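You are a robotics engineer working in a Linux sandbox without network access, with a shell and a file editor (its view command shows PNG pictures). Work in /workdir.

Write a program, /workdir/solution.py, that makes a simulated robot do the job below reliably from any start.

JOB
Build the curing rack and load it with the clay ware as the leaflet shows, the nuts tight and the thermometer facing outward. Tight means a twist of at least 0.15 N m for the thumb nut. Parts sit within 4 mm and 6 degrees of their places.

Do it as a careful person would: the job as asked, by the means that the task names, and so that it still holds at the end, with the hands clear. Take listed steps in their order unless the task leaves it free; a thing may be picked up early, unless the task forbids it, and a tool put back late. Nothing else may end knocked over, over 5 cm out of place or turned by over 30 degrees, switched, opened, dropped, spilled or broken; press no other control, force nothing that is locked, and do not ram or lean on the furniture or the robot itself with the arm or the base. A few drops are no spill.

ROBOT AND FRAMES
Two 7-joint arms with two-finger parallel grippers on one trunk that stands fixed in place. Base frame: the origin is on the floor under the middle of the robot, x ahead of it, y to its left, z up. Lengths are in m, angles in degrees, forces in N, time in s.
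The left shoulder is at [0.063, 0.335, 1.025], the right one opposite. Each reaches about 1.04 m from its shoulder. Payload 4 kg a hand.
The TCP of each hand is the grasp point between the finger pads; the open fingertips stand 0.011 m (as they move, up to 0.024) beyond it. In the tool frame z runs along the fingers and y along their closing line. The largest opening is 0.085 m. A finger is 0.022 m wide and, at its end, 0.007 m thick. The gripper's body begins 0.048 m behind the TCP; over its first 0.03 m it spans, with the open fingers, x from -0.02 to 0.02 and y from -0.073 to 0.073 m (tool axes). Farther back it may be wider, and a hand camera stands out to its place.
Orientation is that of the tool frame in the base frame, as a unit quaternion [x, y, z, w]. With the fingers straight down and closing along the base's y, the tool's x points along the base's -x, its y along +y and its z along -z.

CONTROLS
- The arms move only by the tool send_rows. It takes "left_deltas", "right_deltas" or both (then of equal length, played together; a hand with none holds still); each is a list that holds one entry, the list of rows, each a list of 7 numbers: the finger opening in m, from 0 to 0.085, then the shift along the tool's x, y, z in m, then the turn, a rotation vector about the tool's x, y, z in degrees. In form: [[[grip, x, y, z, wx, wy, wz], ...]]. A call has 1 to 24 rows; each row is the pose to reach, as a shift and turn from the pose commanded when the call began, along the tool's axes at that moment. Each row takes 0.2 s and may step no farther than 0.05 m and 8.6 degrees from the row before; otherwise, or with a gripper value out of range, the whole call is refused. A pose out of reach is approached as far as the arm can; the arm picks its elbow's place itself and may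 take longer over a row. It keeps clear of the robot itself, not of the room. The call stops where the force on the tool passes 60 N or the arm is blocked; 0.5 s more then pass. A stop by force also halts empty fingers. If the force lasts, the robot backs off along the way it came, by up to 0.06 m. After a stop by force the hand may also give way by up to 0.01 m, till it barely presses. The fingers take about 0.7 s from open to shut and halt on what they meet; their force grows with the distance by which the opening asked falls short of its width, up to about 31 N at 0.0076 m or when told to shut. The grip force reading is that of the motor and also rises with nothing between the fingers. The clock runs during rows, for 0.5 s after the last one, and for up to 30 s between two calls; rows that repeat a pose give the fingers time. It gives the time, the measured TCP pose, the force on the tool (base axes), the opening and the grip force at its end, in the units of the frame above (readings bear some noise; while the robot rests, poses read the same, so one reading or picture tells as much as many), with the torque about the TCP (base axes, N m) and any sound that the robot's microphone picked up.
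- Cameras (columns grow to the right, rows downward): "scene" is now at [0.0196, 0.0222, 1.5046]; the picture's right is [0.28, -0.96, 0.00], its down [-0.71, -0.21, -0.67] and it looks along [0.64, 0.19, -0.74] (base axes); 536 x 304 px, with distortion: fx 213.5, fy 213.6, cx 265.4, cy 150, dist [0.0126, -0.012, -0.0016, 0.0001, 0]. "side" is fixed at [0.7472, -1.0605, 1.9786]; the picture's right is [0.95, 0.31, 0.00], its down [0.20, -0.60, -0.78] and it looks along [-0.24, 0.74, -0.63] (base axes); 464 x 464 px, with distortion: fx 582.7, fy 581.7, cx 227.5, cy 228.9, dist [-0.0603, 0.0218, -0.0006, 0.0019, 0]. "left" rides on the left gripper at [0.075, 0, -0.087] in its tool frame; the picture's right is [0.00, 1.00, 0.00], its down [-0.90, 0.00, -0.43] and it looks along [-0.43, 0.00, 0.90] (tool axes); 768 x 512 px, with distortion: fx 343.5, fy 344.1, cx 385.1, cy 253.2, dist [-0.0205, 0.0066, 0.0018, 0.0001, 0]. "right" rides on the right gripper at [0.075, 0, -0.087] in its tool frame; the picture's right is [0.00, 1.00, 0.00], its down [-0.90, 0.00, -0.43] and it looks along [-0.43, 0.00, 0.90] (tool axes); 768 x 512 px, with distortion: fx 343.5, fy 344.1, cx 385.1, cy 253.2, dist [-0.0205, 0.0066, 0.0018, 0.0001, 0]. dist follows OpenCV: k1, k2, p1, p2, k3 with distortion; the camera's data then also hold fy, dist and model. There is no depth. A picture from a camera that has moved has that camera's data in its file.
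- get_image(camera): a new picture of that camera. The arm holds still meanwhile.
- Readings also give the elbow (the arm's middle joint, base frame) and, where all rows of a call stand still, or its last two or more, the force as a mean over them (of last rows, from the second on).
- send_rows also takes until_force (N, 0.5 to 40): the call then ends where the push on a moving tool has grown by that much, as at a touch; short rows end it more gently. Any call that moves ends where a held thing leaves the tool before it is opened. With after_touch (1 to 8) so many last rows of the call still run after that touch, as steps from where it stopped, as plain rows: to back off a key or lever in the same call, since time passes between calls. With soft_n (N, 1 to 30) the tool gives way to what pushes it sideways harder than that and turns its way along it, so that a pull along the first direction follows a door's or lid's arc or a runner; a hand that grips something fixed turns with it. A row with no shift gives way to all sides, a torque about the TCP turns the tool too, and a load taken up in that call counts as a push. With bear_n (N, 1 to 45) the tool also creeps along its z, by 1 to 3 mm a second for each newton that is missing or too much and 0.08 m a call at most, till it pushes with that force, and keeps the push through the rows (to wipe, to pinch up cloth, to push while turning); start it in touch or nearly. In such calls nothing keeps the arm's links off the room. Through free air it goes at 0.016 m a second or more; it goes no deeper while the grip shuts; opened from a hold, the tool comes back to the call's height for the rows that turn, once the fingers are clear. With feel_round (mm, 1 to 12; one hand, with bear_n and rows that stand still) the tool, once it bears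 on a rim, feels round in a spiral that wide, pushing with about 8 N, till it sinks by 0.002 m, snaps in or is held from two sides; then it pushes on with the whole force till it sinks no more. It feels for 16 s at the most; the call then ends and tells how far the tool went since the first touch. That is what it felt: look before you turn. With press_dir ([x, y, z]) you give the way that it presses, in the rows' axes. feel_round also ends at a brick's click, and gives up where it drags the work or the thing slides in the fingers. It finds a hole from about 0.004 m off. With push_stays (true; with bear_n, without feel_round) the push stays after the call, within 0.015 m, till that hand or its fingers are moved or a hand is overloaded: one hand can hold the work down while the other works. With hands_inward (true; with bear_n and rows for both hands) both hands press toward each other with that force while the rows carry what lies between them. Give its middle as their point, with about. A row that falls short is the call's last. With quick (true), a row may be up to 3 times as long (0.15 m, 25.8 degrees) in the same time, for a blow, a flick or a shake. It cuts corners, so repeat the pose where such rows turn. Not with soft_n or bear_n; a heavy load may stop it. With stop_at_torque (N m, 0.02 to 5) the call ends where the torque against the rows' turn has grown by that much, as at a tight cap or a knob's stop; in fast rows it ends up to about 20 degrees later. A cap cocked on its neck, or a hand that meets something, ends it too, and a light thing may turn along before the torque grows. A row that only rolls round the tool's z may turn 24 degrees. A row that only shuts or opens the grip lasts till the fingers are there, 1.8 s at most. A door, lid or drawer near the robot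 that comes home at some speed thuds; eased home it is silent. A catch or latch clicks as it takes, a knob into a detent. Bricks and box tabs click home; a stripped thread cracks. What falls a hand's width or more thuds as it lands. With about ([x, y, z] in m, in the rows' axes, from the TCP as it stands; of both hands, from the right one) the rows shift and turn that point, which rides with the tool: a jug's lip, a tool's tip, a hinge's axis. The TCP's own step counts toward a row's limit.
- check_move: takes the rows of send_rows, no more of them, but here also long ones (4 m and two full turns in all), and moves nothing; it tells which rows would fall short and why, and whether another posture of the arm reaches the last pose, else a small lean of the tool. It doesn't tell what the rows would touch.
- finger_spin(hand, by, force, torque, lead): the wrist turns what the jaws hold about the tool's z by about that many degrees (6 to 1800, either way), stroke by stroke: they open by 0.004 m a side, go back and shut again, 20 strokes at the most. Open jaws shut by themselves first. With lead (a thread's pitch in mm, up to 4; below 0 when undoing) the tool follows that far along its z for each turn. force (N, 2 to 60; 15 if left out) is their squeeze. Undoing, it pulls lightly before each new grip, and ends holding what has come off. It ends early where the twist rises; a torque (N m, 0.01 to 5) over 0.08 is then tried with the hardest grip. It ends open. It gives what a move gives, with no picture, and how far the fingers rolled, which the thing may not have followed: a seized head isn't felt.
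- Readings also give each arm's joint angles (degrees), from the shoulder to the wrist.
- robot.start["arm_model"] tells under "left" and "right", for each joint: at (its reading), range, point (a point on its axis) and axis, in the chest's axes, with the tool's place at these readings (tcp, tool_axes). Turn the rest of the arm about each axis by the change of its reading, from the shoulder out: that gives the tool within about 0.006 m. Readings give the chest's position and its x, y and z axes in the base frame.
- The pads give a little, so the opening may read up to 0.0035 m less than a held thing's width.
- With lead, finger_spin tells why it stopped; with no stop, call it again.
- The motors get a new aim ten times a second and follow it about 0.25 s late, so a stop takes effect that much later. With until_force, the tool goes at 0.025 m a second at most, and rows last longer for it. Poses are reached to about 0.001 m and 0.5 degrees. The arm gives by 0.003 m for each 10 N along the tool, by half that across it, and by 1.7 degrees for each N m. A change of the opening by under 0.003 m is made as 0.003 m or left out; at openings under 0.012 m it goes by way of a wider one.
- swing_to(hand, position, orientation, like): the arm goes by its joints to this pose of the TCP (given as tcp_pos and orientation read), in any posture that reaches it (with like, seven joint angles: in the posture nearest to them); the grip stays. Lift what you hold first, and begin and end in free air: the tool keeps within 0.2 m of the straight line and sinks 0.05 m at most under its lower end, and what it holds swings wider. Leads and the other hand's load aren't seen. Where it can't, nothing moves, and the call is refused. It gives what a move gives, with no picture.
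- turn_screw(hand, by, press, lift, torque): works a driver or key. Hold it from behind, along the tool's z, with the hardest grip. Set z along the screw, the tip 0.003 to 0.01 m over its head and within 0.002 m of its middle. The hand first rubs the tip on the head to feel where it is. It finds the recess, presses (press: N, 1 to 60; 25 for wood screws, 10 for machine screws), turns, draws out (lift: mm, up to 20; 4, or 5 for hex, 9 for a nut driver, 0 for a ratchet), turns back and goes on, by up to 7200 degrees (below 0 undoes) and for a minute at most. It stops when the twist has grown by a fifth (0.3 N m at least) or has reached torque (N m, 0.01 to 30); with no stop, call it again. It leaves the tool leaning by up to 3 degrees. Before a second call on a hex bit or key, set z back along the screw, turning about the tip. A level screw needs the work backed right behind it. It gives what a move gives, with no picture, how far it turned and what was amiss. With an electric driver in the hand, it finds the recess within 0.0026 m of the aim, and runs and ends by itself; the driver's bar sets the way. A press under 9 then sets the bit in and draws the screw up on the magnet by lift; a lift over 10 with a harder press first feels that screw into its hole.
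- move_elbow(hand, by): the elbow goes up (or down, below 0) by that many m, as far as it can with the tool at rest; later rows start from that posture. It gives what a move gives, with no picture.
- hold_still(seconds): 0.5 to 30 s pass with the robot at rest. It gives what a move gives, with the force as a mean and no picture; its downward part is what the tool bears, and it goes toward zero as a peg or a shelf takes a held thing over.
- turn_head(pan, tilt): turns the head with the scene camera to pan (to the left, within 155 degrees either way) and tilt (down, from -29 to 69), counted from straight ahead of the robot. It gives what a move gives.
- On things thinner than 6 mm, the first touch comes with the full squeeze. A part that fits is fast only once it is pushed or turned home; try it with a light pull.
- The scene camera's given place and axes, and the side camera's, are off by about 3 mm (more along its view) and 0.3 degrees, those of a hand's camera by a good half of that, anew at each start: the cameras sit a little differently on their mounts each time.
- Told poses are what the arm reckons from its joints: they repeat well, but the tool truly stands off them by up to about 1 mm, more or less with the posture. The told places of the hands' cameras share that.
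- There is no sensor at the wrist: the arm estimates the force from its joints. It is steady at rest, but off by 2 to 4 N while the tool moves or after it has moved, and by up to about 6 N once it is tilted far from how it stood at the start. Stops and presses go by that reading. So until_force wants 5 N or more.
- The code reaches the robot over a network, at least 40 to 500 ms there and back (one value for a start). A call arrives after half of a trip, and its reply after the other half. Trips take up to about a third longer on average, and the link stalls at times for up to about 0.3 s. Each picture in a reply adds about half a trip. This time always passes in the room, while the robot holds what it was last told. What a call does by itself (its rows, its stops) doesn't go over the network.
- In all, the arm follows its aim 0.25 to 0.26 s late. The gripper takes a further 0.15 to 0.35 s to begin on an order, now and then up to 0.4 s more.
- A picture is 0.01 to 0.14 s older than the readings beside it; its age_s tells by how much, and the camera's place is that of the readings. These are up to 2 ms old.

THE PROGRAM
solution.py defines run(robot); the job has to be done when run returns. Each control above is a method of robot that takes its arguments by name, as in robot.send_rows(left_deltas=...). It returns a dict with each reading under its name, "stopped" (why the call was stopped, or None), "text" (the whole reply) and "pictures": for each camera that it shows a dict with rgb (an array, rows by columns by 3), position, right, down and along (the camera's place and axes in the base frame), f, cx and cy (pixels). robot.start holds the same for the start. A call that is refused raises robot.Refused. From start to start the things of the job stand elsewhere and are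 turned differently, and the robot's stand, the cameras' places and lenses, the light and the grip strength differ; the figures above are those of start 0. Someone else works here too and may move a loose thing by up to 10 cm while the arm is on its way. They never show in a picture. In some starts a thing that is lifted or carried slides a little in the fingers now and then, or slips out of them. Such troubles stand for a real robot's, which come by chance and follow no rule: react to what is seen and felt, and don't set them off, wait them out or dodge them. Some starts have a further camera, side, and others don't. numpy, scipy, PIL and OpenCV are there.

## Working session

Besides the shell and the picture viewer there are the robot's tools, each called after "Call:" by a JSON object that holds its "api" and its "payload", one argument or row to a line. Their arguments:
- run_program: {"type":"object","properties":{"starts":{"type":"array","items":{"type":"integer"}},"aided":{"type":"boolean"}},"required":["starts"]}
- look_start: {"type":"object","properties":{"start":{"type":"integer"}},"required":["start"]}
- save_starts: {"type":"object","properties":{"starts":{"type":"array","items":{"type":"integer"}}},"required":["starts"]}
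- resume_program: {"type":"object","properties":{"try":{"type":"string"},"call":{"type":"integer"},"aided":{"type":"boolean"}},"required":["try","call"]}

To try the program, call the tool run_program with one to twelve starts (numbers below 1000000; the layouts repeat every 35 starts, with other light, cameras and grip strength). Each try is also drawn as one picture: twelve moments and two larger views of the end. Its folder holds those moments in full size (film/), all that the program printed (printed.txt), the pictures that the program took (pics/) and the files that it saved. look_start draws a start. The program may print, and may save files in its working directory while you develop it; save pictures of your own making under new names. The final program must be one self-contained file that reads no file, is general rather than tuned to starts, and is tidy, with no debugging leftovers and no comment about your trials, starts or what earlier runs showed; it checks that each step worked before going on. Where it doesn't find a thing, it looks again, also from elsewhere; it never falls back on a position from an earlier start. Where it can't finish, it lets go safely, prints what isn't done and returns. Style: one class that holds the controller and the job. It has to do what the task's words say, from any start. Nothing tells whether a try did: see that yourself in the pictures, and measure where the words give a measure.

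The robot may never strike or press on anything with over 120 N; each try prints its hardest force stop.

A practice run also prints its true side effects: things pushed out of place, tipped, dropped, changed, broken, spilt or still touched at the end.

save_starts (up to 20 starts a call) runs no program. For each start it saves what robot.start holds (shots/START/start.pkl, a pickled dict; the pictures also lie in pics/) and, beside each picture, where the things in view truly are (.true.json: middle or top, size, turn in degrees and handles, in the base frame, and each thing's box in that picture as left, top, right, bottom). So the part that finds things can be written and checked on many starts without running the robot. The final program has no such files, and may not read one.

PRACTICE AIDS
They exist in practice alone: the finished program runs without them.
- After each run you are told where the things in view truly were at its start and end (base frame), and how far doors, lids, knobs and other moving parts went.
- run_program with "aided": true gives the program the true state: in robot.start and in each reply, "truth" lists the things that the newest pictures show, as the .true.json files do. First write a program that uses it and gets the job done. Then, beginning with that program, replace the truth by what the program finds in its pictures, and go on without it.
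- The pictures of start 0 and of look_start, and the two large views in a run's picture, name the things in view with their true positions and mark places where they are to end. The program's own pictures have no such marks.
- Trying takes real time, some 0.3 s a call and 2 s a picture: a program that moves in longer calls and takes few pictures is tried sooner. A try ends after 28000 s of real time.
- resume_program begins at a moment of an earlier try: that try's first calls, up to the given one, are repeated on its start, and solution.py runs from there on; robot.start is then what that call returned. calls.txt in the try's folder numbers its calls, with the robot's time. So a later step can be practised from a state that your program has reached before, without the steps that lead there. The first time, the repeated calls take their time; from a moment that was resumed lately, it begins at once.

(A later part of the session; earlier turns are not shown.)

```bash
cd /workdir; cat src/p2.py
```

```text
# ------------------------------------------------------------------- pictures


def make_view(picture, opening=None, mount=np.eye(4)):
    """A picture, undistorted, with its projection; for a hand's camera also the hand at this opening."""
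    told = shift(*picture["position"])
    told[:3, :3] = Rotation.from_matrix(np.array([picture["right"], picture["down"], picture["along"]]).T).as_matrix()
    lens = np.array([[picture["f"], 0, picture["cx"]], [0, picture.get("fy", picture["f"]), picture["cy"]], [0, 0, 1]])
    rgb = np.ascontiguousarray(picture["rgb"][..., :3], np.float32)
    maps = cv2.initUndistortRectifyMap(lens, np.array(picture.get("dist", [0] * 5), float), None, lens,
                                       rgb.shape[1::-1], cv2.CV_32FC1)
    rgb = cv2.GaussianBlur(cv2.remap(rgb, *maps, cv2.INTER_CUBIC, borderMode=cv2.BORDER_REPLICATE), (0, 0), 0.7)
    view = Record(rgb=np.maximum(rgb, 0), lens=lens, projection=lens @ inverse(told @ mount)[:3],
                  eye=(told @ mount)[:3, 3], tool=told @ inverse(CAMERA), maps={})
    view.dx, view.dy = (cv2.Sobel(view.rgb, -1, i, 1 - i, scale=0.125) for i in (1, 0))
    view.hand = [] if opening is None else [thing(hand_kind(round(opening * 1000)), view.tool)]
    view.clear = uncovered(view, view.hand)
    return view


def project(view, points):
    image = points @ view.projection[:, :3].T + view.projection[:, 3]
    return image[..., :2] / np.maximum(image[..., 2:], 0.005)


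def sample(image, pixels):
    """Values of an image at a two-dimensional array of pixels; zero outside it."""
    return cv2.remap(image, np.clip(pixels, -9, 9999).astype(np.float32), None, cv2.INTER_LINEAR)


def uncovered(view, parts):
    """The mask of the pixels that none of the parts covers."""
    mask = np.zeros(view.rgb.shape[:2], np.uint8)
    mask[4:-4, 4:-4] = 1
    for part in parts:
        for piece in part.kind.solids:
            outline = cv2.convexHull(project(view, carry(part.pose, piece.points)).clip(-9999, 9999).astype(np.int32))
            cv2.fillConvexPoly(mask, outline, 0)
            cv2.polylines(mask, [outline], True, 0, 9)
    return mask


def camera_mount(views):
    """How a hand's camera sits off its told place, from the edges of the open fingers."""
    edges = np.vstack([np.c_[np.linspace(a, b, 49)[np.linspace(1, 47, n).round().astype(int)],
                             np.tile(np.subtract(b, a), (n, 1))] for a, b, n in FINGER_EDGES]) / 1000
    edges = np.vstack([edges, edges * [1, -1, 1, -1, 1, -1]])
    spread = np.array([0.001, 0.001, 0.002, 0.09, 0.09, 0.09, 0.3])

    def mount(x):
        return shift(*x[:3]) @ turn(*x[3:6])

    def pixels(x, ahead=0.0):
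        image = carry(inverse(CAMERA @ mount(x)), edges[:, :3] + ahead * edges[:, 3:]) @ views[0].lens.T
        return image[:, :2] / image[:, 2:]

    def rises(view, x, steps):
        places = pixels(x)[:, None] + steps[:, None] * normals[:, None]
        return sample(view.dx, places).mean(2) * normals[:, :1] + sample(view.dy, places).mean(2) * normals[:, 1:]

    x, rows = np.zeros(7), np.arange(len(edges))
    normals = (pixels(x, 0.01) - pixels(x))[:, ::-1] * [1, -1]
    normals /= norm(normals)[:, None]
    slopes = np.stack([((pixels(1e-4 * way) - pixels(x)) * normals).sum(1) / 1e-4 for way in np.eye(7)[:3]])
    profiles = np.mean([rises(view, x, np.arange(-40, 40.1, 0.5)).clip(0, 10) for view in views], 0)
    grid = np.array(list(itertools.product(*[np.arange(-r, r + 0.1, 0.4) / 1000 for r in (5, 5, 8)])))
    x[:3] = grid[profiles[rows, (2 * (grid @ slopes + 40)).round().astype(int).clip(0, 160)].sum(1).argmax()]
    for reach in (2.5, 1.5):
        steps, start = np.arange(-reach - 0.5, reach + 0.6, 0.5), pixels(x)
        profiles = np.array([rises(view, x, steps) for view in views])
        best = profiles[..., 1:-1].argmax(2) + 1
        a, b, c = (np.take_along_axis(profiles, best[..., None] + i, 2)[..., 0] for i in (-1, 0, 1))
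        offsets, sure = steps[best] + 0.25 * (a - c) / np.minimum(a - 2 * b + c, -1e-6), (b > 2.5) & (b >= a) & (b >= c)
        x = least_squares(lambda y: np.r_[(((pixels(y) - start) * normals).sum(1) + y[6] - offsets)[sure],
                                          np.tile(0.1 * y / spread, 40 * len(views))],
                          x, loss="cauchy", f_scale=0.4, x_scale=spread).x
    return mount(x)


def hidden(view, points, part, margin):
    """Which points the part, grown by the margin, hides from the camera."""
    def nearby(body):
        along = np.clip(((body.middle - local) * sight).sum(1) / (sight * sight).sum(1), 0, 1)
        return np.flatnonzero(norm(local + along[:, None] * sight - body.middle) < body.radius + abs(margin))

    back = inverse(part.pose)
    local = carry(back, points)
    sight = carry(back, view.eye) - local
    near, found = nearby(part.kind), np.zeros(len(points), bool)
    if len(near):
        normals, offsets = part.kind.planes[:, :3].T, part.kind.planes[:, 3] - margin
        rate = sight[near] @ normals + 1e-12
        cross = -(local[near] @ normals + offsets) / rate
        enter = np.maximum.reduceat(np.where(rate < 0, cross, 0), part.kind.first_planes, 1).clip(0)
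        found[near] = (enter < np.minimum.reduceat(np.where(rate > 0, cross, 1), part.kind.first_planes, 1)).any(1)
    return found


def silhouette(view, points, count):
    """Evenly spaced points of the outline of a convex cloud, each with the outline's direction."""
    pixels = project(view, points).astype(np.float32)
    order = cv2.convexHull(pixels, returnPoints=False)[:, 0]
    order = np.r_[order, order[0]]
    length = np.r_[0, np.cumsum(norm(np.diff(pixels[order], axis=0)))]
    count = int(np.clip(length[-1] / 4, 8, count))
    steps = ((np.arange(count) + 0.5) * length[-1] / count + [[0], [-1.5], [1.5]]) % (length[-1] + 1e-6)
    here, before, after = np.stack([np.interp(steps, length, points[order, i]) for i in range(3)], 2)
    return np.hstack([here, (after - before) / (norm(after - before)[:, None] + 1e-12)])


def visible_edges(view, parts, others=None):
    """Points on the parts' edges that the camera sees, and the edges' normals in the picture.

    With others given, what these, the hand and the picture's border hide is left out as well."""
    edges = []
    for part in parts:
        edges.append(np.hstack([carry(part.pose, part.kind.edges[:, :3]), part.kind.edges[:, 3:] @ part.pose[:3, :3].T]))
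        edges += [silhouette(view, carry(part.pose, piece.skin), 64) for piece in part.kind.solids if piece.skin is not None]
    edges = np.vstack(edges)
    points = edges[:, :3]
    pixels = project(view, points)
    along = project(view, points + 1e-4 * edges[:, 3:]) - pixels
    seen = norm(along) > 0.02 * 1e-4 * view.lens[0, 0] / norm(points - view.eye)
    blockers = [(part, -0.0005) for part in parts]
    if others is not None:
        seen &= ((pixels > 5) & (pixels < np.array(view.rgb.shape[1::-1]) - 6)).all(1)
        blockers += [(part, 0.001) for part in view.hand + others]
    for part, margin in blockers:
        if seen.any():
            seen[seen] = ~hidden(view, points[seen], part, margin)
    along = along[seen] / norm(along[seen])[:, None]
    return points[seen], np.c_[along[:, 1], -along[:, 0]]


def nearest_edges(view, points, normals, reach):
    """For each point, how many pixels along its normal the best picture edge lies, and its strength."""
    steps = np.arange(-reach - 0.5, reach + 0.6, 0.5)
    pixels = project(view, points)[:, None] + steps[:, None] * normals[:, None]
    dx, dy = sample(view.dx, pixels), sample(view.dy, pixels)
    nx, ny = normals[:, 0, None, None], normals[:, 1, None, None]
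    across, aside = norm(dx * nx + dy * ny), norm(dy * nx - dx * ny)
    inner = across[:, 1:-1]
    peak = (inner >= across[:, 2:]) & (inner > across[:, :-2]) & (aside[:, 1:-1] < 0.6 * inner)
    merit = peak * np.sqrt(inner) * np.exp(-(steps[1:-1] / reach) ** 2)
    rows, best = np.arange(len(points)), merit.argmax(1) + 1
    a, b, c = (across[rows, best + i] for i in (-1, 0, 1))
    return steps[best] + 0.25 * (a - c) / np.minimum(a - 2 * b + c, -1e-6), b * peak.any(1)


def fit(views, parts, others, freedom, reaches=(5, 3, 2, 2), pivot=None, focus=1.0, start=np.eye(4)):
    """Moves the parts as one body onto the pictures' edges, beginning with the motion start.

    freedom is the likely size of the shift along and the turn about each axis of the pivot; edges farther from
    it than focus count less. Returns the motion, its quality (0 to about 2) and the share of edges in view."""
    def equations(view, reach):
        points, normals = visible_edges(view, moved(parts, motion), others)
        if len(points) < 8:
            return np.zeros((0, 8))
        offsets, strength = nearest_edges(view, points, normals, reach)
        pixels, arms = project(view, points), points - centre
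        ways = [pivot[:3, i] for i in range(3)] + [np.cross(pivot[:3, i], arms) for i in range(3)]
        slopes = np.stack([((project(view, points + 1e-5 * way) - pixels) * normals).sum(1) for way in ways], 1)
        return np.c_[slopes * scale / 1e-5, offsets, np.minimum(strength / 8, 1) / (1 + (norm(arms) / focus) ** 2)]

    def rating(view):
        group = moved(parts, motion)
        points, normals = visible_edges(view, group, others)
        if len(points) < 8:
            return 0.0, 0.0
        offsets, strength = nearest_edges(view, points, normals, 2)
        match = np.mean(np.minimum(strength / 4, 1) * (abs(offsets) < 1.2))
        likeness = scan(view, group[0], points, normals, np.zeros((1, 3)), 1.5)[0]
        return match + likeness, len(points) / max(len(visible_edges(view, group)[0]), 1)

    pivot = shift(*carry(start, middle_of(parts[0]))[0]) if pivot is None else pivot
    scale = np.r_[freedom[:3], np.radians(freedom[3:])]
    total, motion = np.zeros(6), start
    for reach in reaches:
        centre = carry(motion @ inverse(start), pivot[:3, 3])
        rows = np.vstack([equations(view, reach) for view in views])
        if not len(rows):
            break
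        slopes, offsets, trust, step = rows[:, :6], rows[:, 6], rows[:, 7], np.zeros(6)
        for spread in (reach, reach / 2, reach / 4, reach / 4):
            weights = trust / (1 + ((offsets - slopes @ step) / spread) ** 2)
            step = np.linalg.solve(slopes.T @ (slopes * weights[:, None]) + np.eye(6), slopes.T @ (weights * offsets) - total)
        total += step
        motion = pivot @ shift(*(total * scale)[:3]) @ turn(*np.degrees(total * scale)[3:]) @ inverse(pivot) @ start
    quality, share = np.mean([rating(view) for view in views], 0)
    return Record(motion=motion, quality=quality, share=share)


def best_of(results):
    return max(results, key=lambda result: result.quality)


def direction_map(view, blur):
    """Edge directions as doubled angles, so that texture averages out; and where the view is clear."""
    if blur not in view.maps:
        xx, yy, xy = ((a * b) @ np.ones(3, np.float32) for a, b in
                      ((view.dx, view.dx), (view.dy, view.dy), (view.dx, view.dy)))
        weight = view.clear / (xx + yy + 30)
        layers = cv2.merge([(xx - yy) * weight, 2 * xy * weight, view.clear.astype(np.float32)])
        view.maps[blur] = cv2.GaussianBlur(layers, (0, 0), blur)
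    return view.maps[blur]


def tint_map(view, tint):
    """How well each pixel has the tint (0 to 1) against the picture's usual colour; and where the view is clear."""
    if tint not in view.maps:
        logs = np.log(view.rgb + 6)
        red, green, blue = cv2.split(logs - np.median(logs[::4, ::4][view.clear[::4, ::4] > 0], axis=0).astype(np.float32))
        value = {"dark": (-0.5 - green) / 0.5,
                 "blue": (blue - red - 0.45) / 0.3,
                 "brass": (green - blue - 0.3) / 0.3,
                 "steel": np.minimum((blue - red + 0.15) / 0.4, (green + 0.8) / 0.3)}[tint]
        view.maps[tint] = cv2.merge([np.clip(value, 0, 1) * view.clear, view.clear.astype(np.float32)])
    return view.maps[tint]


def scan(view, part, points, normals, offsets, blur):
    """How well the picture shows these edges, and the part's tint within its outline, at each of the offsets."""
    moves = (view.projection[:, :3] @ offsets.T).astype(np.float32)[:, None]

    def values(image, places):
        u, v, w = (view.projection[:, :3] @ places.T + view.projection[:, 3:]).astype(np.float32)[..., None] + moves
        w = 1 / np.maximum(w, 0.02)
        return cv2.remap(image, u * w, v * w, cv2.INTER_LINEAR)

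    found, (nx, ny) = values(direction_map(view, blur), points), normals.T.astype(np.float32)
    score = (nx * nx - ny * ny) @ found[..., 0] + 2 * nx * ny @ found[..., 1]
    score /= np.maximum(found[..., 2].sum(0), 0.6 * len(points))
    for piece in part.kind.solids:
        if piece.tint:
            middle = carry(part.pose, piece.middle)
            spokes = silhouette(view, carry(part.pose, piece.points), 12)[:, :3] - middle
            for weight, length in ((0.6, 0.7), (-0.6, 1.15 + 0.004 / norm(spokes)[:, None])):
                tinted, clear = values(tint_map(view, piece.tint), middle + length * spokes).sum(0).T
                score += weight * tinted / np.maximum(clear, 0.4 * len(spokes))
    return score


def sightings(view, parts, guesses, half, count, blur, others=None, mask=None):
    """The most promising motions of the parts within half a square's side of each of the guessed ones.

    What the others hide is left out. With a mask, only places count where the part's middle falls on it."""
    part = parts[0]
    stride = 1.5 * blur * max(view.eye[2] - carry(guesses[0], middle_of(part))[0, 2], 0.08) / view.lens[0, 0]
    steps = np.linspace(-half, half, 1 + 2 * int(np.ceil(half / stride)))
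    offsets = np.stack(np.meshgrid(steps, steps, 0), -1).reshape(-1, 3)
    peaks = []
    for guess in guesses:
        group, scores = moved(parts, guess), np.zeros(len(offsets), np.float32)
        usable = scores == 0 if mask is None else sample(mask, project(view, middle_of(group[0]) + offsets)[None])[0] > 0
        points, normals = visible_edges(view, group, others) if usable.any() else ((), ())
        if len(points):
            few = np.linspace(0, len(points) - 1, min(len(points), 50 if mask is not None else 400)).astype(int)
            scores[usable] = scan(view, group[0], points[few], normals[few], offsets[usable], blur)
            scores *= scores == cv2.dilate(scores.reshape(len(steps), -1), np.ones((5, 5))).ravel()
            peaks += [(scores[i], shift(*offsets[i]) @ guess) for i in np.argsort(-scores)[:3] if scores[i] > 0]
    kept = []
    for _, motion in sorted(peaks, key=lambda peak: -peak[0]):
        points = carry(motion @ part.pose, part.kind.points)
        if all(norm(points - other).max() > 3 * stride for _, other in kept):
            kept.append((motion, points))
            if len(kept) == count:
                break
    return [motion for motion, _ in kept]


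def is_large(part):
    return part.kind.radius > 0.1


def yaw_step(part):
    """How finely the part's turn about the upright has to be searched; zero where it can't be seen."""
    if part.kind.symmetry == ROUND and abs(part.pose[2, 2]) > 0.8:
        return 0.0
    return 4.0 if is_large(part) else 15.0


def locate(view, parts, others, half=0.01, sweep=0.0, start=np.eye(4)):
    """Finds parts that lie within half of where start puts them, turned about the upright by no more than sweep."""
    def search(start, half, step, count, blur, reaches):
        seen = visible_edges(view, moved(parts, start), others)[0]
        pivot = shift(*np.vstack([seen, carry(start, middle_of(parts[0]))]).mean(0))
        guesses = [pivot @ turn(z=i * step) @ inverse(pivot) @ start for i in range(-count, count + 1)]
        return best_of(fit([view], parts, others, [0.004, 0.004, 0.0007, 0, 0, step], reaches, pivot, start=guess)
                       for guess in [start] + sightings(view, parts, guesses, half, 4, blur, others))

    step = yaw_step(parts[0])
    count = int(sweep / step) if step else 0
    if not is_large(parts[0]):
        return search(start, half, step, count, 1.5, (4, 3, 2))
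    return search(search(start, half, step, count, 4.0, (6, 4, 3, 2)).motion, 0.007, 1.0, 3, 1.0, (3, 2, 2))


def find(views, parts, known, number, backdrop=()):
    """Searches the views for like groups of parts, given as one rests at the origin. Returns rated motions.

    Places are left out where known things are seen, except those of the backdrop's kinds."""
    part, large = parts[0], is_large(parts[0])
    period = 360 / part.kind.symmetry if abs(part.pose[2, 2]) > 0.8 else 360
    yaws = np.arange(0, period, yaw_step(part) * (1 if large else 1.5)) if yaw_step(part) else [0]
    half = 0.5 if large else 0.05
    tiles = [(0.5, 0.1)] if large else list(itertools.product(np.arange(0.25, 0.9, 0.1), np.arange(-0.6, 0.8, 0.1)))
    rough = []
    for view in views:
        mask = uncovered(view, view.hand + [other for other in known if all(other.kind is not one for one in backdrop)])
        shown = [tile for tile in tiles if large or mask_meets(view, mask, middle_of(part) + (*tile, 0), half)]
        guesses = [shift(*tile) @ turn(z=yaw) for tile in shown for yaw in yaws]
        for guess in sightings(view, parts, guesses, half, 4 if large else 10, 4.0 if large else 1.5, mask=mask) if shown else []:
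            result = fit([view], parts, known, [0.004, 0.004, 0, 0, 0, yaw_step(part)], (6, 4, 2) if large else (3, 2), start=guess)
            rough.append((result.quality * min(2 * result.share, 1), result.motion))
    rated = []
    for _, guess in apart(rough, part, 0.01)[:2 * number + 3]:
        results = [locate(view, parts, known, 0.008, min(period / 2, 8 if large else 45), guess) for view in views
                   if mask_meets(view, view.clear, carry(guess, middle_of(part))[0], 0)]
        results = [result for result in results if result.share > 0.5]
        if results:
            rated.append((sum(result.quality for result in results) / (len(results) + 0.2), best_of(results).motion))
    return apart(rated, part, part.kind.radius * 0.6)


def find_leaflet(scene, views):
    """The leaflet's stand as the head sees it, measured more closely where a hand's view shows enough of it."""
    leaflet = [thing(LEAFLET, shift(z=COUNTER))]
    guesses = [shift(0.6, 0.1) @ turn(z=yaw) for yaw in range(-20, 21, 4)]
    motion = best_of(locate(scene, leaflet, [], 0.03, 4, guess)
                     for guess in sightings(scene, leaflet, guesses, 0.3, 8, 4.0)).motion
    for view in views:
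        result = fit([view], leaflet, [], [0.008, 0.008, 0, 0, 0, 1.5], (12, 8, 4, 2), start=motion)
        if result.share > 0.2 and result.quality > 1.2:
            motion = result.motion
    return moved(leaflet, motion)


def mask_meets(view, mask, middle, half):
    """Whether some of a level square around the middle falls on the mask."""
    points = middle + np.array(list(itertools.product((-half, 0, half), (-half, 0, half), (0,))))
    return sample(mask, project(view, points)[None]).any()


def apart(rated, part, distance):
    """The rated motions, best first, without those that put the part near a better one."""
    kept = []
    for rating, motion in sorted(rated, key=lambda pair: -pair[0]):
        if all(norm(carry(motion - other, middle_of(part)))[0] > distance for _, other in kept):
            kept.append((rating, motion))
    return kept


def stood_up(part):
    """The part turned upright about its middle."""
    return thing(part.kind, shift(*middle_of(part)) @ turn(z=heading(part.pose)) @ shift(*-part.kind.middle))


def at_rest(views, parts, others, levels):
    """Measures parts that rest near their poses: upright on one of the levels, else aslant or fallen."""
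    part, view, sweep = parts[0], views[-1], yaw_step(parts[0])
    sight, upright = middle_of(part) - view.eye, stood_up(part).pose
    starts = [np.eye(4)] if is_fallen(part) else \
        [shift(*(sight * (level - upright[2, 3]) / sight[2])) @ upright @ inverse(part.pose) for level in levels]
    results = [locate(view, parts, others, 0.012, sweep, start) for start in starts]
    if len(views) > 1:
        results = [fit(views, parts, others, [0.002, 0.002, 0.0007, 0, 0, sweep / 4], start=one.motion) for one in results]
    best = best_of(results)
    if is_fallen(part) or not part.kind.holder:
        free = best_of(fit(views, parts, others, [0.004, 0.004, 0.008, 8, 8, sweep], (6, 5, 4, 3, 2, 2), start=start)
                       for start in (best.motion, np.eye(4)))
        lean = np.radians(angle_between((free.motion @ part.pose)[:3, 2], UP)) * part.kind.radius
        if lean > (0.004 if is_large(part) else 0.007) and free.quality > best.quality + 0.05:
            return free
    return best


def dial_side(view, part):
    """1 if the thermometer's face lies as its pose says, -1 if on the other side, 0 if the view can't tell."""
    def grey(radius):
        return sample(view.rgb, project(view, circle(radius, disc)[:, :3])[None])[0].mean(1)

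    eye = carry(inverse(part.pose @ DIAL), view.eye)[0]
    disc = part.pose @ DIAL @ shift(z=0.007 * np.sign(eye[2]))
    if norm(eye) > 0.3 or abs(eye[2]) < 0.45 * norm(eye) or not sample(view.clear, project(view, disc[None, None, :3, 3])).all():
        return 0
    hub = min(grey(radius).min() for radius in (0.0005, 0.0015, 0.0025)) < 0.85 * np.median(grey(0.007))
    return int(np.sign(eye[2])) * (1 if hub else -1)


def in_hand(view, part):
    """Measures a held part. Returns the motion from its pose, and whether it has slid in the fingers."""
    pivot = view.tool @ shift(z=fingertip(part.kind.width) - 0.01)
    firm = fit([view], [part], [], [0.0006, 0.0004, 0.0006, 0.3, 0.7, 0.3], (4, 3, 2, 2), pivot)
    slips = itertools.product((0, 0.003, 0.006, 0.01), (0, -3, 3) if is_large(part) else (0, -6, 6, -14, 14))
    loose = best_of(fit([view], [part], [], [0.002, 0.0004, 0.002, 0.5, 3, 1], (8, 5, 3, 2, 2), pivot,
                        start=shift(z=-drop) @ pivot @ turn(y=pitch) @ inverse(pivot)) for drop, pitch in slips)
    slid = loose.quality > firm.quality + 0.25
    return (loose if slid else firm).motion, slid
```

```bash
cd /workdir; cat src/p3.py
```

```text
# ----------------------------------------------------------------------- arms

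SIDES = {"left": 1, "right": -1}
REACH, UPPER_ARM, FOREARM = 0.722, 0.4208, 0.3143


def wrist_of(hand, tool):
    """The way from the shoulder to the wrist."""
    return tool[:3, 3] - 0.3095 * tool[:3, 2] - (0.06, 0.33 * SIDES[hand], 1.025)


def bearing(vector):
    return np.degrees(np.arctan2(vector[1], vector[0]))


def joint_angles(hand, tool):
    """The arm's joint angles for a tool pose, with the elbow up."""
    wrist, side = wrist_of(hand, tool), SIDES[hand]
    elbow = np.arccos(np.clip((wrist @ wrist - UPPER_ARM ** 2 - FOREARM ** 2) / (2 * UPPER_ARM * FOREARM), -1, 1))
    lean = np.arccos(wrist[2] / norm(wrist)) - np.arctan2(FOREARM * np.sin(elbow), UPPER_ARM + FOREARM * np.cos(elbow))
    rest = (turn(z=bearing(wrist)) @ turn(y=np.degrees(lean + elbow))).T @ tool
    return np.degrees([-side * np.radians(bearing(wrist)), lean, 0, elbow, side * np.arctan2(rest[1, 2], rest[0, 2]),
                       np.arccos(np.clip(rest[2, 2], -1, 1)), side * np.arctan2(-rest[2, 1], rest[2, 0])])


def strain(hand, tool):
    """How awkward a tool pose is for the arm; infinite where it is out of range."""
    span, tilt = norm(wrist_of(hand, tool)), angle_between(tool[:3, 2], -UP)
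    if not 0.36 < span < REACH or tilt > 62:
        return np.inf
    bend, roll = np.abs(joint_angles(hand, tool)[5:])
    if bend > 112 or roll > 160:
        return np.inf
    return (max(span - 0.64, 0) / 0.08) ** 2 + (roll / 160) ** 4 + (tilt / 45) ** 2


def within_reach(hand, tool):
    """The pose, drawn level toward the shoulder as far as the arm's length demands."""
    wrist = wrist_of(hand, tool)
    excess = norm(wrist[:2]) - np.sqrt(max((REACH + 0.004) ** 2 - wrist[2] ** 2, 0))
    return shift(*(-max(excess, 0) * wrist[:2] / norm(wrist[:2]))) @ tool


def tilt_and_yaw(hand, tool):
    """Splits a tool's turn into a tilt and a yaw that is counted within the last joint's range."""
    axis = np.cross(-UP, tool[:3, 2])
    tilt = axis / (norm(axis) + 1e-12) * angle_between(-UP, tool[:3, 2])
    ahead = bearing(wrist_of(hand, tool))
    return np.r_[tilt, ahead + (heading(turn(*-tilt) @ tool @ DOWN) - ahead) % 360]


def glide(hand, start, goal, stride=0.03):
    """Poses along a straight way on which the last joint stays within its range."""
    a, b = (np.r_[pose[:3, 3], tilt_and_yaw(hand, pose)] for pose in (start, goal))
    count = int(np.ceil(max(norm(b[:3] - a[:3]) / stride, norm(b[3:] - a[3:]) / 6.5, 1)))
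    return [shift(*p[:3]) @ turn(*p[3:6]) @ turn(z=p[6]) @ DOWN for p in np.linspace(a, b, count + 1)[1:]]


def gap(a, b):
    """A lower bound of the distance between two parts."""
    def beyond(one, other):
        points = carry(inverse(other.pose) @ one.pose, one.kind.points)
        heights = np.minimum.reduceat(points @ other.kind.planes[:, :3].T + other.kind.planes[:, 3], one.kind.first_points)
        return np.maximum.reduceat(heights, other.kind.first_planes, 1)

    rough = norm(middle_of(a) - middle_of(b)) - a.kind.radius - b.kind.radius
    return rough if rough > 0.02 else np.maximum(beyond(a, b), beyond(b, a).T).min()


def clearance(body, obstacles):
    return min([1.0] + [gap(a, b) for a in body for b in obstacles])


def lowest(part):
    return carry(part.pose, part.kind.points)[:, 2].min()


def hand_body(opening):
    return [thing(hand_kind(round(opening * 1000)), np.eye(4)), thing(WRIST, np.eye(4))]


def crowding(tool, kind_of, obstacles, least=0.0015):
    """How tight the hand stands among the obstacles around a part of this kind; infinite if it would touch."""
    body = moved(hand_body(kind_of.opening), tool)
    room = min(clearance(body[:1], obstacles), clearance(body[1:], obstacles) - 0.006, lowest(body[1]) - BOARD - 0.02)
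    return np.inf if room < least else (max(0.01 - room, 0) / 0.008) ** 2


def easiest(hand, tools, kind_of, obstacles):
    """The cost and the index of the best of these tool poses for taking or leaving a part."""
    strains = [max(strain(hand, tool), strain(hand, shift(z=kind_of.hover) @ tool)) for tool in tools]
    best = (np.inf, 0)
    for i in np.argsort(strains):
        if strains[i] >= best[0]:
            break
        best = min(best, (strains[i] + crowding(tools[i], kind_of, obstacles), i))
    return best


def grasp_on(part, grip):
    """The tool pose of a grip on the part, raised so that the fingertips clear what the part rests on."""
    tool = part.pose @ grip
    fingers = thing(hand_kind(round(part.kind.width * 1000)), tool)
    floor = part.pose[2, 3] if part.pose[2, 2] > 0.99 else lowest(part)
    return shift(z=max(floor + part.kind.spare - lowest(fingers), 0)) @ tool


def plan_strokes(hand, nut_pose, grip, obstacles):
    """The best clockwise stroke of the hand about an upright nut: its cost, its first yaw and its length."""
    yaws = np.arange(0, -360, -10)
    tools = [nut_pose @ turn(z=yaw) @ grip for yaw in yaws]
    costs = [strain(hand, tool) for tool in tools]
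    costs = 2 * [cost if cost == np.inf else cost + crowding(tool, NUT, obstacles) for cost, tool in zip(costs, tools)]
    slanted = angle_between(grip[:3, 2], -UP) > 4
    return min((max(costs[i:i + steps + 1]) + 90 / steps - 5 + 3 * slanted, yaws[i], 10 * steps)
               for i in range(36) for steps in range(9, 19))


def plan_release(hand, kind_of, grip, goal, obstacles, onto_stud=False):
    """The cost of leaving a part in this grip at the goal, and the best of its like positions there."""
    if onto_stud:
        cost, yaw, _ = plan_strokes(hand, goal @ shift(z=-THREAD), grip, obstacles)
        return cost, turn(z=yaw)
    cost, i = easiest(hand, [goal @ spin @ grip for spin in kind_of.spins], kind_of, obstacles)
    return cost, kind_of.spins[i]


def route(hand, start, goal, body, obstacles):
    """Poses from start to goal: up, across at the lowest height that is clear, and down."""
    def at(pose, height, back):
        return shift(-back, 0, height - pose[2, 3]) @ pose

    floor = max(start[2, 3], goal[2, 3])
    choices = [(height, back) for height in np.arange(floor, max(floor + 0.01, 1.26), 0.015) for back in (0, 0.08, 0.16)]
    best = (-np.inf, [])
    for height, back in sorted(choices, key=lambda choice: choice[0] + choice[1] / 2):
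        corners = [start, at(start, height, 0), at(start, height, back), at(goal, height, back), at(goal, height, 0), goal]
        legs = [glide(hand, a, b) for a, b in zip(corners, corners[1:]) if not np.allclose(a, b)]
        path, room = [], 1.0
        for pose in itertools.chain(*legs):
            path.append(within_reach(hand, pose))
            if min(norm(path[-1][:2, 3] - end[:2, 3]) + norm(rotation_vector(inverse(end) @ pose)) / 100
                   for end in (start, goal)) > 0.004:
                room = min(room, clearance(moved(body, path[-1]), obstacles), 1.0 if norm(wrist_of(hand, pose)) > 0.33 else -1.0)
            if room <= best[0]:
                break
        if room > best[0]:
            best = (room, path)
        if room > 0.012:
            break
    return best[1]


def overlook(x, y, height=1.33):
    """The tool pose whose camera looks straight down from here."""
    return shift(x, y, height) @ turn(z=-90) @ turn(x=180) @ inverse(CAMERA)


def viewpoints(hand, part):
    """Tool poses all around a part, from which the hand's camera sees it closely."""
    middle, distance = middle_of(part), 0.07 + min(part.kind.radius, 0.1)
    outward = bearing(wrist_of(hand, shift(*middle) @ DOWN))
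    return [shift(*middle) @ turn(z=outward) @ turn(y=-lean) @ turn(z=yaw) @ shift(z=distance) @ DOWN
            for lean in (0, 20, 40) for yaw in range(0, 360, 20)]


def aloft(hand, tool):
    """The pose raised above everything on the counter."""
    return within_reach(hand, shift(z=max(1.2 - tool[2, 3], 0)) @ tool)


def parking(hand):
    return shift(0.45, 0.6 * SIDES[hand], 1.2) @ turn(z=180 + 35 * SIDES[hand]) @ DOWN


def place_of(seat):
    return seat.host.pose @ seat.offset
```

```bash
cd /workdir; sed -n 1,330p src/p4.py
```

```text
# ------------------------------------------------------------------------ job

LOOKOUTS = {"left": [(0.42, 0.12), (0.42, 0.46), (0.62, 0.46)], "right": [(0.42, -0.2), (0.6, -0.3)]}
STOCK = [(PAN, 1, "left"), (DECK, 1, "left"), (POT, 3, "right"), (BEAKER, 3, "right"), (NUT, 4, "right"),
         (POST, 4, "left"), (THERMOMETER, 1, "right")]
LIKELY, SURE = 0.75, 0.95  # qualities of a fit: worth a closer look, and seen for certain
TOUCH = 6.0                # N
FIRM, TIGHT = 0.07, 0.15   # N m
LEAD = 0.001 / 360         # how far a nut sinks for each degree


class Job:
    """The controller and the job. A step that fails raises RuntimeError and is tried anew."""

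    def __init__(self, robot):
        self.robot, self.state = robot, dict(robot.start)
        self.opening = {hand: 0.085 for hand in SIDES}
        self.mount = {hand: np.eye(4) for hand in SIDES}
        self.things, self.seats, self.load = [], [], None

    # -------------------------------------------------------------- controller

    def order(self, control, **arguments):
        """Calls a control and keeps its readings. Returns why it stopped, if it did."""
        try:
            reply = getattr(self.robot, control)(**arguments)
        except self.robot.Refused as refusal:
            raise RuntimeError(f"{control} was refused: {refusal}") from refusal
        self.state.update(reply)
        if self.load:
            self.load.part.pose = self.tool(self.load.hand) @ inverse(self.load.grip)
        return reply["stopped"]

    def tool(self, hand):
        pose = shift(*self.state[hand + "_tcp_pos"])
        pose[:3, :3] = Rotation.from_quat(self.state[hand + "_orientation"]).as_matrix()
        return pose

    def is_free(self, hand):
        return not self.load or self.load.hand != hand

    def is_parked(self, hand):
        return norm(self.tool(hand)[:3, 3] - parking(hand)[:3, 3]) < 0.03

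    def send(self, hand, rows, **options):
        return self.order("send_rows", **{hand + "_deltas": [np.asarray(rows, float).tolist()]}, **options)

    def follow(self, hand, path, **options):
        """Moves the tool through the poses. Returns why it stopped, if it did."""
        path = list(path)
        while path:
            back, last, rows = inverse(self.tool(hand)), np.zeros(6), []
            while path and len(rows) < 23 and norm(last[3:]) < 110:
                pose = back @ path[0]
                step = np.r_[pose[:3, 3], rotation_vector(pose)] - last
                excess = max(norm(step[:3]) / 0.045, norm(step[3:]) / 8.4, 1)
                last = last + step / excess
                rows.append([self.opening[hand], *last])
                path = path[1:] if excess == 1 else path
            stopped = self.send(hand, rows + rows[-1:] * (not path), **options)
            if stopped:
                return stopped
        return None

    def rise(self, hand, height):
        start = self.tool(hand)
        return self.follow(hand, glide(hand, start, within_reach(hand, shift(z=height) @ start), 0.012))

    def touch(self, hand, depth):
        """Lowers the tool slowly, by depth at most. Tells whether it met something."""
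        steps = np.linspace(0, -depth, int(np.clip(depth / 0.0015, 2, 23)) + 1)[1:]
        return bool(self.follow(hand, [shift(z=z) @ self.tool(hand) for z in steps], until_force=TOUCH))

    def jaws(self, hand, opening):
        self.opening[hand] = opening
        self.send(hand, [[opening] + [0] * 6] * 2)

    def roll(self, hand, angle, axis, sink=0.0, **options):
        """Turns the hand clockwise about the upright through the axis point. Returns the angle made."""
        start = self.tool(hand)
        if angle_between(start[:3, 2], -UP) < 4:
            steps = np.linspace(0, 1, int(abs(angle) / (15 if options else 23)) + 2)[1:]
            rows = [[self.opening[hand], 0, 0, sink * t, 0, 0, angle * t] for t in steps]
            self.send(hand, rows + rows[-1:], **options)
        else:
            steps = np.linspace(0, 1, int(abs(angle) / 7) + 2)[1:]
            self.follow(hand, [shift(*axis[:2], -sink * t) @ turn(z=-angle * t) @ shift(*-axis[:2]) @ start
                               for t in steps], **options)
        return (np.sign(angle) * -heading(self.tool(hand) @ inverse(start)) + 20) % 360 - 20

    def twist(self, hand, axis):
        """The torque on the tool about the upright through the axis point; only its changes tell anything."""
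        lever = self.tool(hand)[:3, 3] - axis
        return self.state[hand + "_ft_torque"][2] + np.cross(lever, self.state[hand + "_ft_force"])[2]

    def swing(self, hand, goal):
        """Goes by the joints to a pose high above the counter, with the elbow up; where it can't, nothing moves."""
        with suppress(RuntimeError):
            self.order("swing_to", hand=hand, position=goal[:3, 3].tolist(), like=joint_angles(hand, goal).tolist(),
                       orientation=Rotation.from_matrix(goal[:3, :3]).as_quat().tolist())

    def drive(self, hand, goal):
        """Goes to the goal over everything in the way. Tells whether the arm got there."""
        body = hand_body(max(self.state[hand + "_width"], self.opening[hand]))
        if not self.is_free(hand):
            body.append(thing(self.load.part.kind, inverse(self.load.grip)))
        obstacles = self.besides([self.load.part] if self.load else [])
        stopped = self.follow(hand, route(hand, self.tool(hand), goal, body, obstacles))
        self.check_load()
        if stopped:
            raise RuntimeError(f"the {hand} arm was stopped on its way: {stopped}")
        miss = inverse(self.tool(hand)) @ within_reach(hand, goal)
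        return norm(miss[:3, 3]) < 0.008 and norm(rotation_vector(miss)) < 3

    def move(self, hand, goal):
        """Brings the tool to the goal. A swing on the way sets the arm's posture right."""
        far = norm(goal[:2, 3] - self.tool(hand)[:2, 3]) > 0.15 or abs(self.state[hand + "_joint angles"][2]) > 40
        if not (far and self.is_free(hand)) and self.drive(hand, goal):
            return
        self.drive(hand, aloft(hand, self.tool(hand)))
        self.swing(hand, aloft(hand, goal))
        if not self.drive(hand, goal):
            raise RuntimeError(f"the {hand} arm doesn't reach its goal")

    def travel(self, hand, goal):
        """Brings the tool to the goal, with the other arm put aside."""
        for other in SIDES:
            if other != hand and not self.is_parked(other):
                self.move(other, parking(other))
        self.move(hand, goal)

    def holds(self):
        return abs(self.state[self.load.hand + "_width"] - self.load.part.kind.width) < 0.007

    def check_load(self):
        if self.load and not self.holds():
            raise RuntimeError(f"the {self.load.part.kind.name} is not in the fingers as it should be")

    def picture(self, camera):
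        return self.robot.get_image(camera=camera)["pictures"][camera]

    def look(self, hand):
        return make_view(self.picture(hand), self.state[hand + "_width"], self.mount[hand])

    def look_down(self, x, y):
        """A view from high above a place, by the nearest free hand."""
        hand = min(filter(self.is_free, SIDES), key=lambda one: norm(wrist_of(one, overlook(x, y))))
        self.opening[hand] = 0.085
        self.travel(hand, within_reach(hand, overlook(x, y)))
        return self.look(hand)

    def look_at(self, part, suits=lambda way: True):
        """A close view of a part by a free hand, from a direction that suits."""
        options = [(strain(hand, tool) + self.is_parked(hand), hand, tool) for hand in filter(self.is_free, SIDES)
                   for tool in viewpoints(hand, part) if suits((tool @ CAMERA)[:3, 3] - middle_of(part))]
        for cost, hand, tool in sorted(options, key=lambda option: option[0]):
            eye = Record(eye=(tool @ CAMERA)[:3, 3])
            if cost < np.inf and crowding(tool, POT, self.things, 0.01) < np.inf \
                    and not any(hidden(eye, middle_of(part)[None], other, 0)[0] for other in self.besides(self.family(part))):
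                self.opening[hand] = 0.085
                self.travel(hand, tool)
                return self.look(hand)
        return None

    # ------------------------------------------------------------ what is where

    def every(self, kind_of):
        return [part for part in self.things if part.kind is kind_of]

    def besides(self, parts):
        return [other for other in self.things if all(other is not part for part in parts)]

    def family(self, part):
        """The part and all that is joined with it."""
        def root(one):
            return root(one.base) if one.base else one
        return [part] + [other for other in self.besides([part]) if root(other) is root(part)]

    def displace(self, part, motion):
        for member in self.family(part):
            member.pose = motion @ member.pose

    def survey(self):
        """Calibrates the hands' cameras and finds all parts."""
        for hand in SIDES:
            self.swing(hand, parking(hand))
        scene, views = make_view(self.picture("scene")), {}
        for hand, lookouts in LOOKOUTS.items():
            pictures = []
            for x, y in lookouts:
                self.travel(hand, overlook(x, y))
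                pictures.append(self.picture(hand))
            self.mount[hand] = camera_mount([make_view(picture) for picture in pictures])
            views[hand] = [make_view(picture, 0.085, self.mount[hand]) for picture in pictures]
        self.things += find_leaflet(scene, views["left"] + views["right"])
        missing = []
        for kind_of, number, side in STOCK:
            number -= self.collect(views[side], kind_of, number, SURE)
            number -= self.collect(views["left"] + views["right"], kind_of, number, LIKELY) if number else 0
            missing += [thing(kind_of, shift(0.6, 0.35 * SIDES[side])) for _ in range(number)]
        for part in missing:
            self.things.append(part)
            self.seek(part)

    def collect(self, views, kind_of, number, least):
        """Adds up to so many parts of a kind that the views show standing. Returns their number."""
        pose = shift(z=COUNTER if kind_of is PAN else BOARD)
        group = [thing(one, pose) for one in (kind_of, kind_of.holder) if one]
        found = [moved(group, motion) for rating, motion in find(views, group, self.things, number)[:number] if rating > least]
        for parts in found:
            parts[0].base = parts[1] if kind_of.holder else None
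            self.things += parts
        return len(found)

    def levels(self, part):
        """The heights on which a part may stand at its place."""
        if part.base:
            return [BOARD]
        hosts = [host for host in self.every(PAN) + self.every(DECK) if not is_large(part)
                 and (abs(carry(inverse(host.pose), middle_of(part))[0, :2]) < (0.15, 0.0825)).all()]
        levels = [host.pose[2, 3] + (FLOOR if host.kind is PAN else PLATE) for host in hosts] or [COUNTER, BOARD]
        return levels + [part.pose[2, 3]] * int(min(abs(part.pose[2, 3] - level) for level in levels) > 0.008)

    def examine(self, views, part):
        """Measures a part that rests about where it is known to be. Tells whether it is there."""
        group = self.family(part)
        result = at_rest(views, group, self.besides(group), self.levels(part))
        if result.quality < SURE or result.share < 0.25:
            return False
        self.displace(part, result.motion)
        if part.kind is THERMOMETER and dial_side(views[-1], part) < 0:
            part.pose = part.pose @ turn(z=180)
        return True

    def inspect(self, part, views=()):
        """Examines a part closely from two directions, of which one may be given. Tells whether it is there."""
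        views = list(views) or [self.look_at(part)]
        if views[0] is None or not self.examine(views, part):
            return False
        second = self.look_at(part, lambda way: angle_between(way, views[0].eye - middle_of(part)) > 28)
        return second is None or self.examine(views + [second], part)

    def seek(self, part):
        """Searches for a part from above, first around where it was, and makes sure of it from close by."""
        if part.kind is not PAN:
            part.base = None
        last, ruled_out = part.pose, []
        spots = sorted(itertools.product((0.35, 0.6), (-0.45, -0.2, 0.05, 0.3, 0.55)),
                       key=lambda spot: norm(np.add(spot, (0.1, 0)) - last[:2, 3]))
        for spot in [(max(last[0, 3] - 0.12, 0.3), last[1, 3])] + spots:
            self.displace(part, shift(*last[:2, 3]) @ inverse(part.pose))
            for pose in self.candidates(self.look_down(*spot), part, ruled_out)[:3]:
                self.displace(part, pose @ inverse(part.pose))
                if self.inspect(part):
                    return
                ruled_out.append(pose)
        self.displace(part, shift(*last[:2, 3]) @ inverse(part.pose))
        raise RuntimeError(f"the {part.kind.name} can't be found")

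    def candidates(self, view, part, ruled_out):
        """The poses in which a view from above may show a lost part, the likeliest first."""
        group, rated = self.family(part), []
        floors = [COUNTER if part.kind is PAN else BOARD] + [deck.pose[2, 3] + PLATE for deck in self.every(DECK)
                                                             if deck.base and not is_large(part)]
        for floor, stance in itertools.product(floors, [np.eye(4)] + part.kind.lying):
            stance = shift(z=floor) @ stance
            rated += [(rating, motion @ stance) for rating, motion in
                      find([view], moved(group, stance @ inverse(part.pose)), self.besides(group), 1, (PAN, DECK))]
        return [pose for rating, pose in sorted(rated, key=lambda pair: -pair[0]) if rating > LIKELY and all(
            norm(pose[:3, 3] - other[:3, 3]) > 0.012 or pose[:3, 2] @ other[:3, 2] < 0.8 for other in ruled_out)]

    def measure_seat(self, view, seat):
        """Measures the rack around a seat. Tells whether it is there."""
        self.displace(seat.host, shift(z=COUNTER - self.every(PAN)[0].pose[2, 3]))
        guides = [seat.host] + (self.every(POST) if seat.kind is DECK else [])
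        result = locate(view, guides, self.besides(guides), 0.012, 4)
        if result.quality < SURE:
            return False
        self.displace(seat.host, result.motion)
        close = fit([view], guides, self.besides(guides), [0.002, 0.002, 0.0005, 0, 0, 0.5], (2, 2),
                    shift(*place_of(seat)[:3, 3]), 1.0 if seat.kind is DECK else 0.05)
        self.displace(seat.host, close.motion)
        return True

    def measure_load(self, view):
        """Measures how the held part sits in the fingers."""
        load = self.load
        load.part.pose = view.tool @ inverse(load.first_grip)
        motion, slid = in_hand(view, load.part)
        load.part.pose = motion @ load.part.pose
        load.grip = inverse(load.part.pose) @ view.tool
        if slid:
            load.first_grip = load.grip

    def read_dial(self, part):
        """Looks at one of the thermometer's flat sides, to learn which is the face."""
        view = self.look_at(part, lambda way: abs(way @ part.pose[:3, 1]) > 0.55 * norm(way))
        if view is None or not self.examine([view], part):
            self.seek(part)
            raise RuntimeError("the thermometer was not where it was expected")

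    # ----------------------------------------------------------------- planning

    def plan(self, part, goal, onto_stud=False):
        """The easiest way for one hand to take the part and leave it at the goal."""
        kind_of, obstacles = part.kind, self.besides([part])
        best = Record(cost=np.inf)
        for hand, grip in itertools.product(SIDES, kind_of.grips):
            grasps = [grasp_on(part, spin @ grip) for spin in kind_of.spins]
            cost, i = easiest(hand, grasps, kind_of, obstacles)
            if cost < best.cost:
                more, spin = plan_release(hand, kind_of, inverse(part.pose) @ grasps[i], goal, obstacles, onto_stud)
                if cost + more < best.cost:
                    best = Record(cost=cost + more, hand=hand, grip=kind_of.spins[i] @ grip, spin=spin)
        return best

    def free_spots(self, part):
        """Places on the counter in front of the robot where the part can be set down for a while, the best first."""
        spots = [shift(x, y, COUNTER) for x in (0.33, 0.28) for y in (0, -0.08, 0.08, -0.16, 0.16)]
        return sorted(spots, key=lambda spot: -min(0.04, *(gap(thing(POT, spot), other) for other in self.besides([part]))))

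    def next_move(self, seat):
        """The part to take next for a seat, how, and the pose in which to leave it if it can't get there in one go."""
        goal, onto_stud = place_of(seat), seat.kind is NUT
        loose = [part for part in self.every(seat.kind) if all(part is not other.part for other in self.seats)]
        part = min(loose, key=lambda one: min(10 * norm(one.pose[:2, 3] - goal[:2, 3]), one.pose[0, 3]))
        plan, stop = self.plan(part, goal, onto_stud), None
        if plan.cost > 4 and not is_large(part):
            cost, here, stances = plan.cost, part.pose, [np.eye(4)]
            if is_fallen(part):
```

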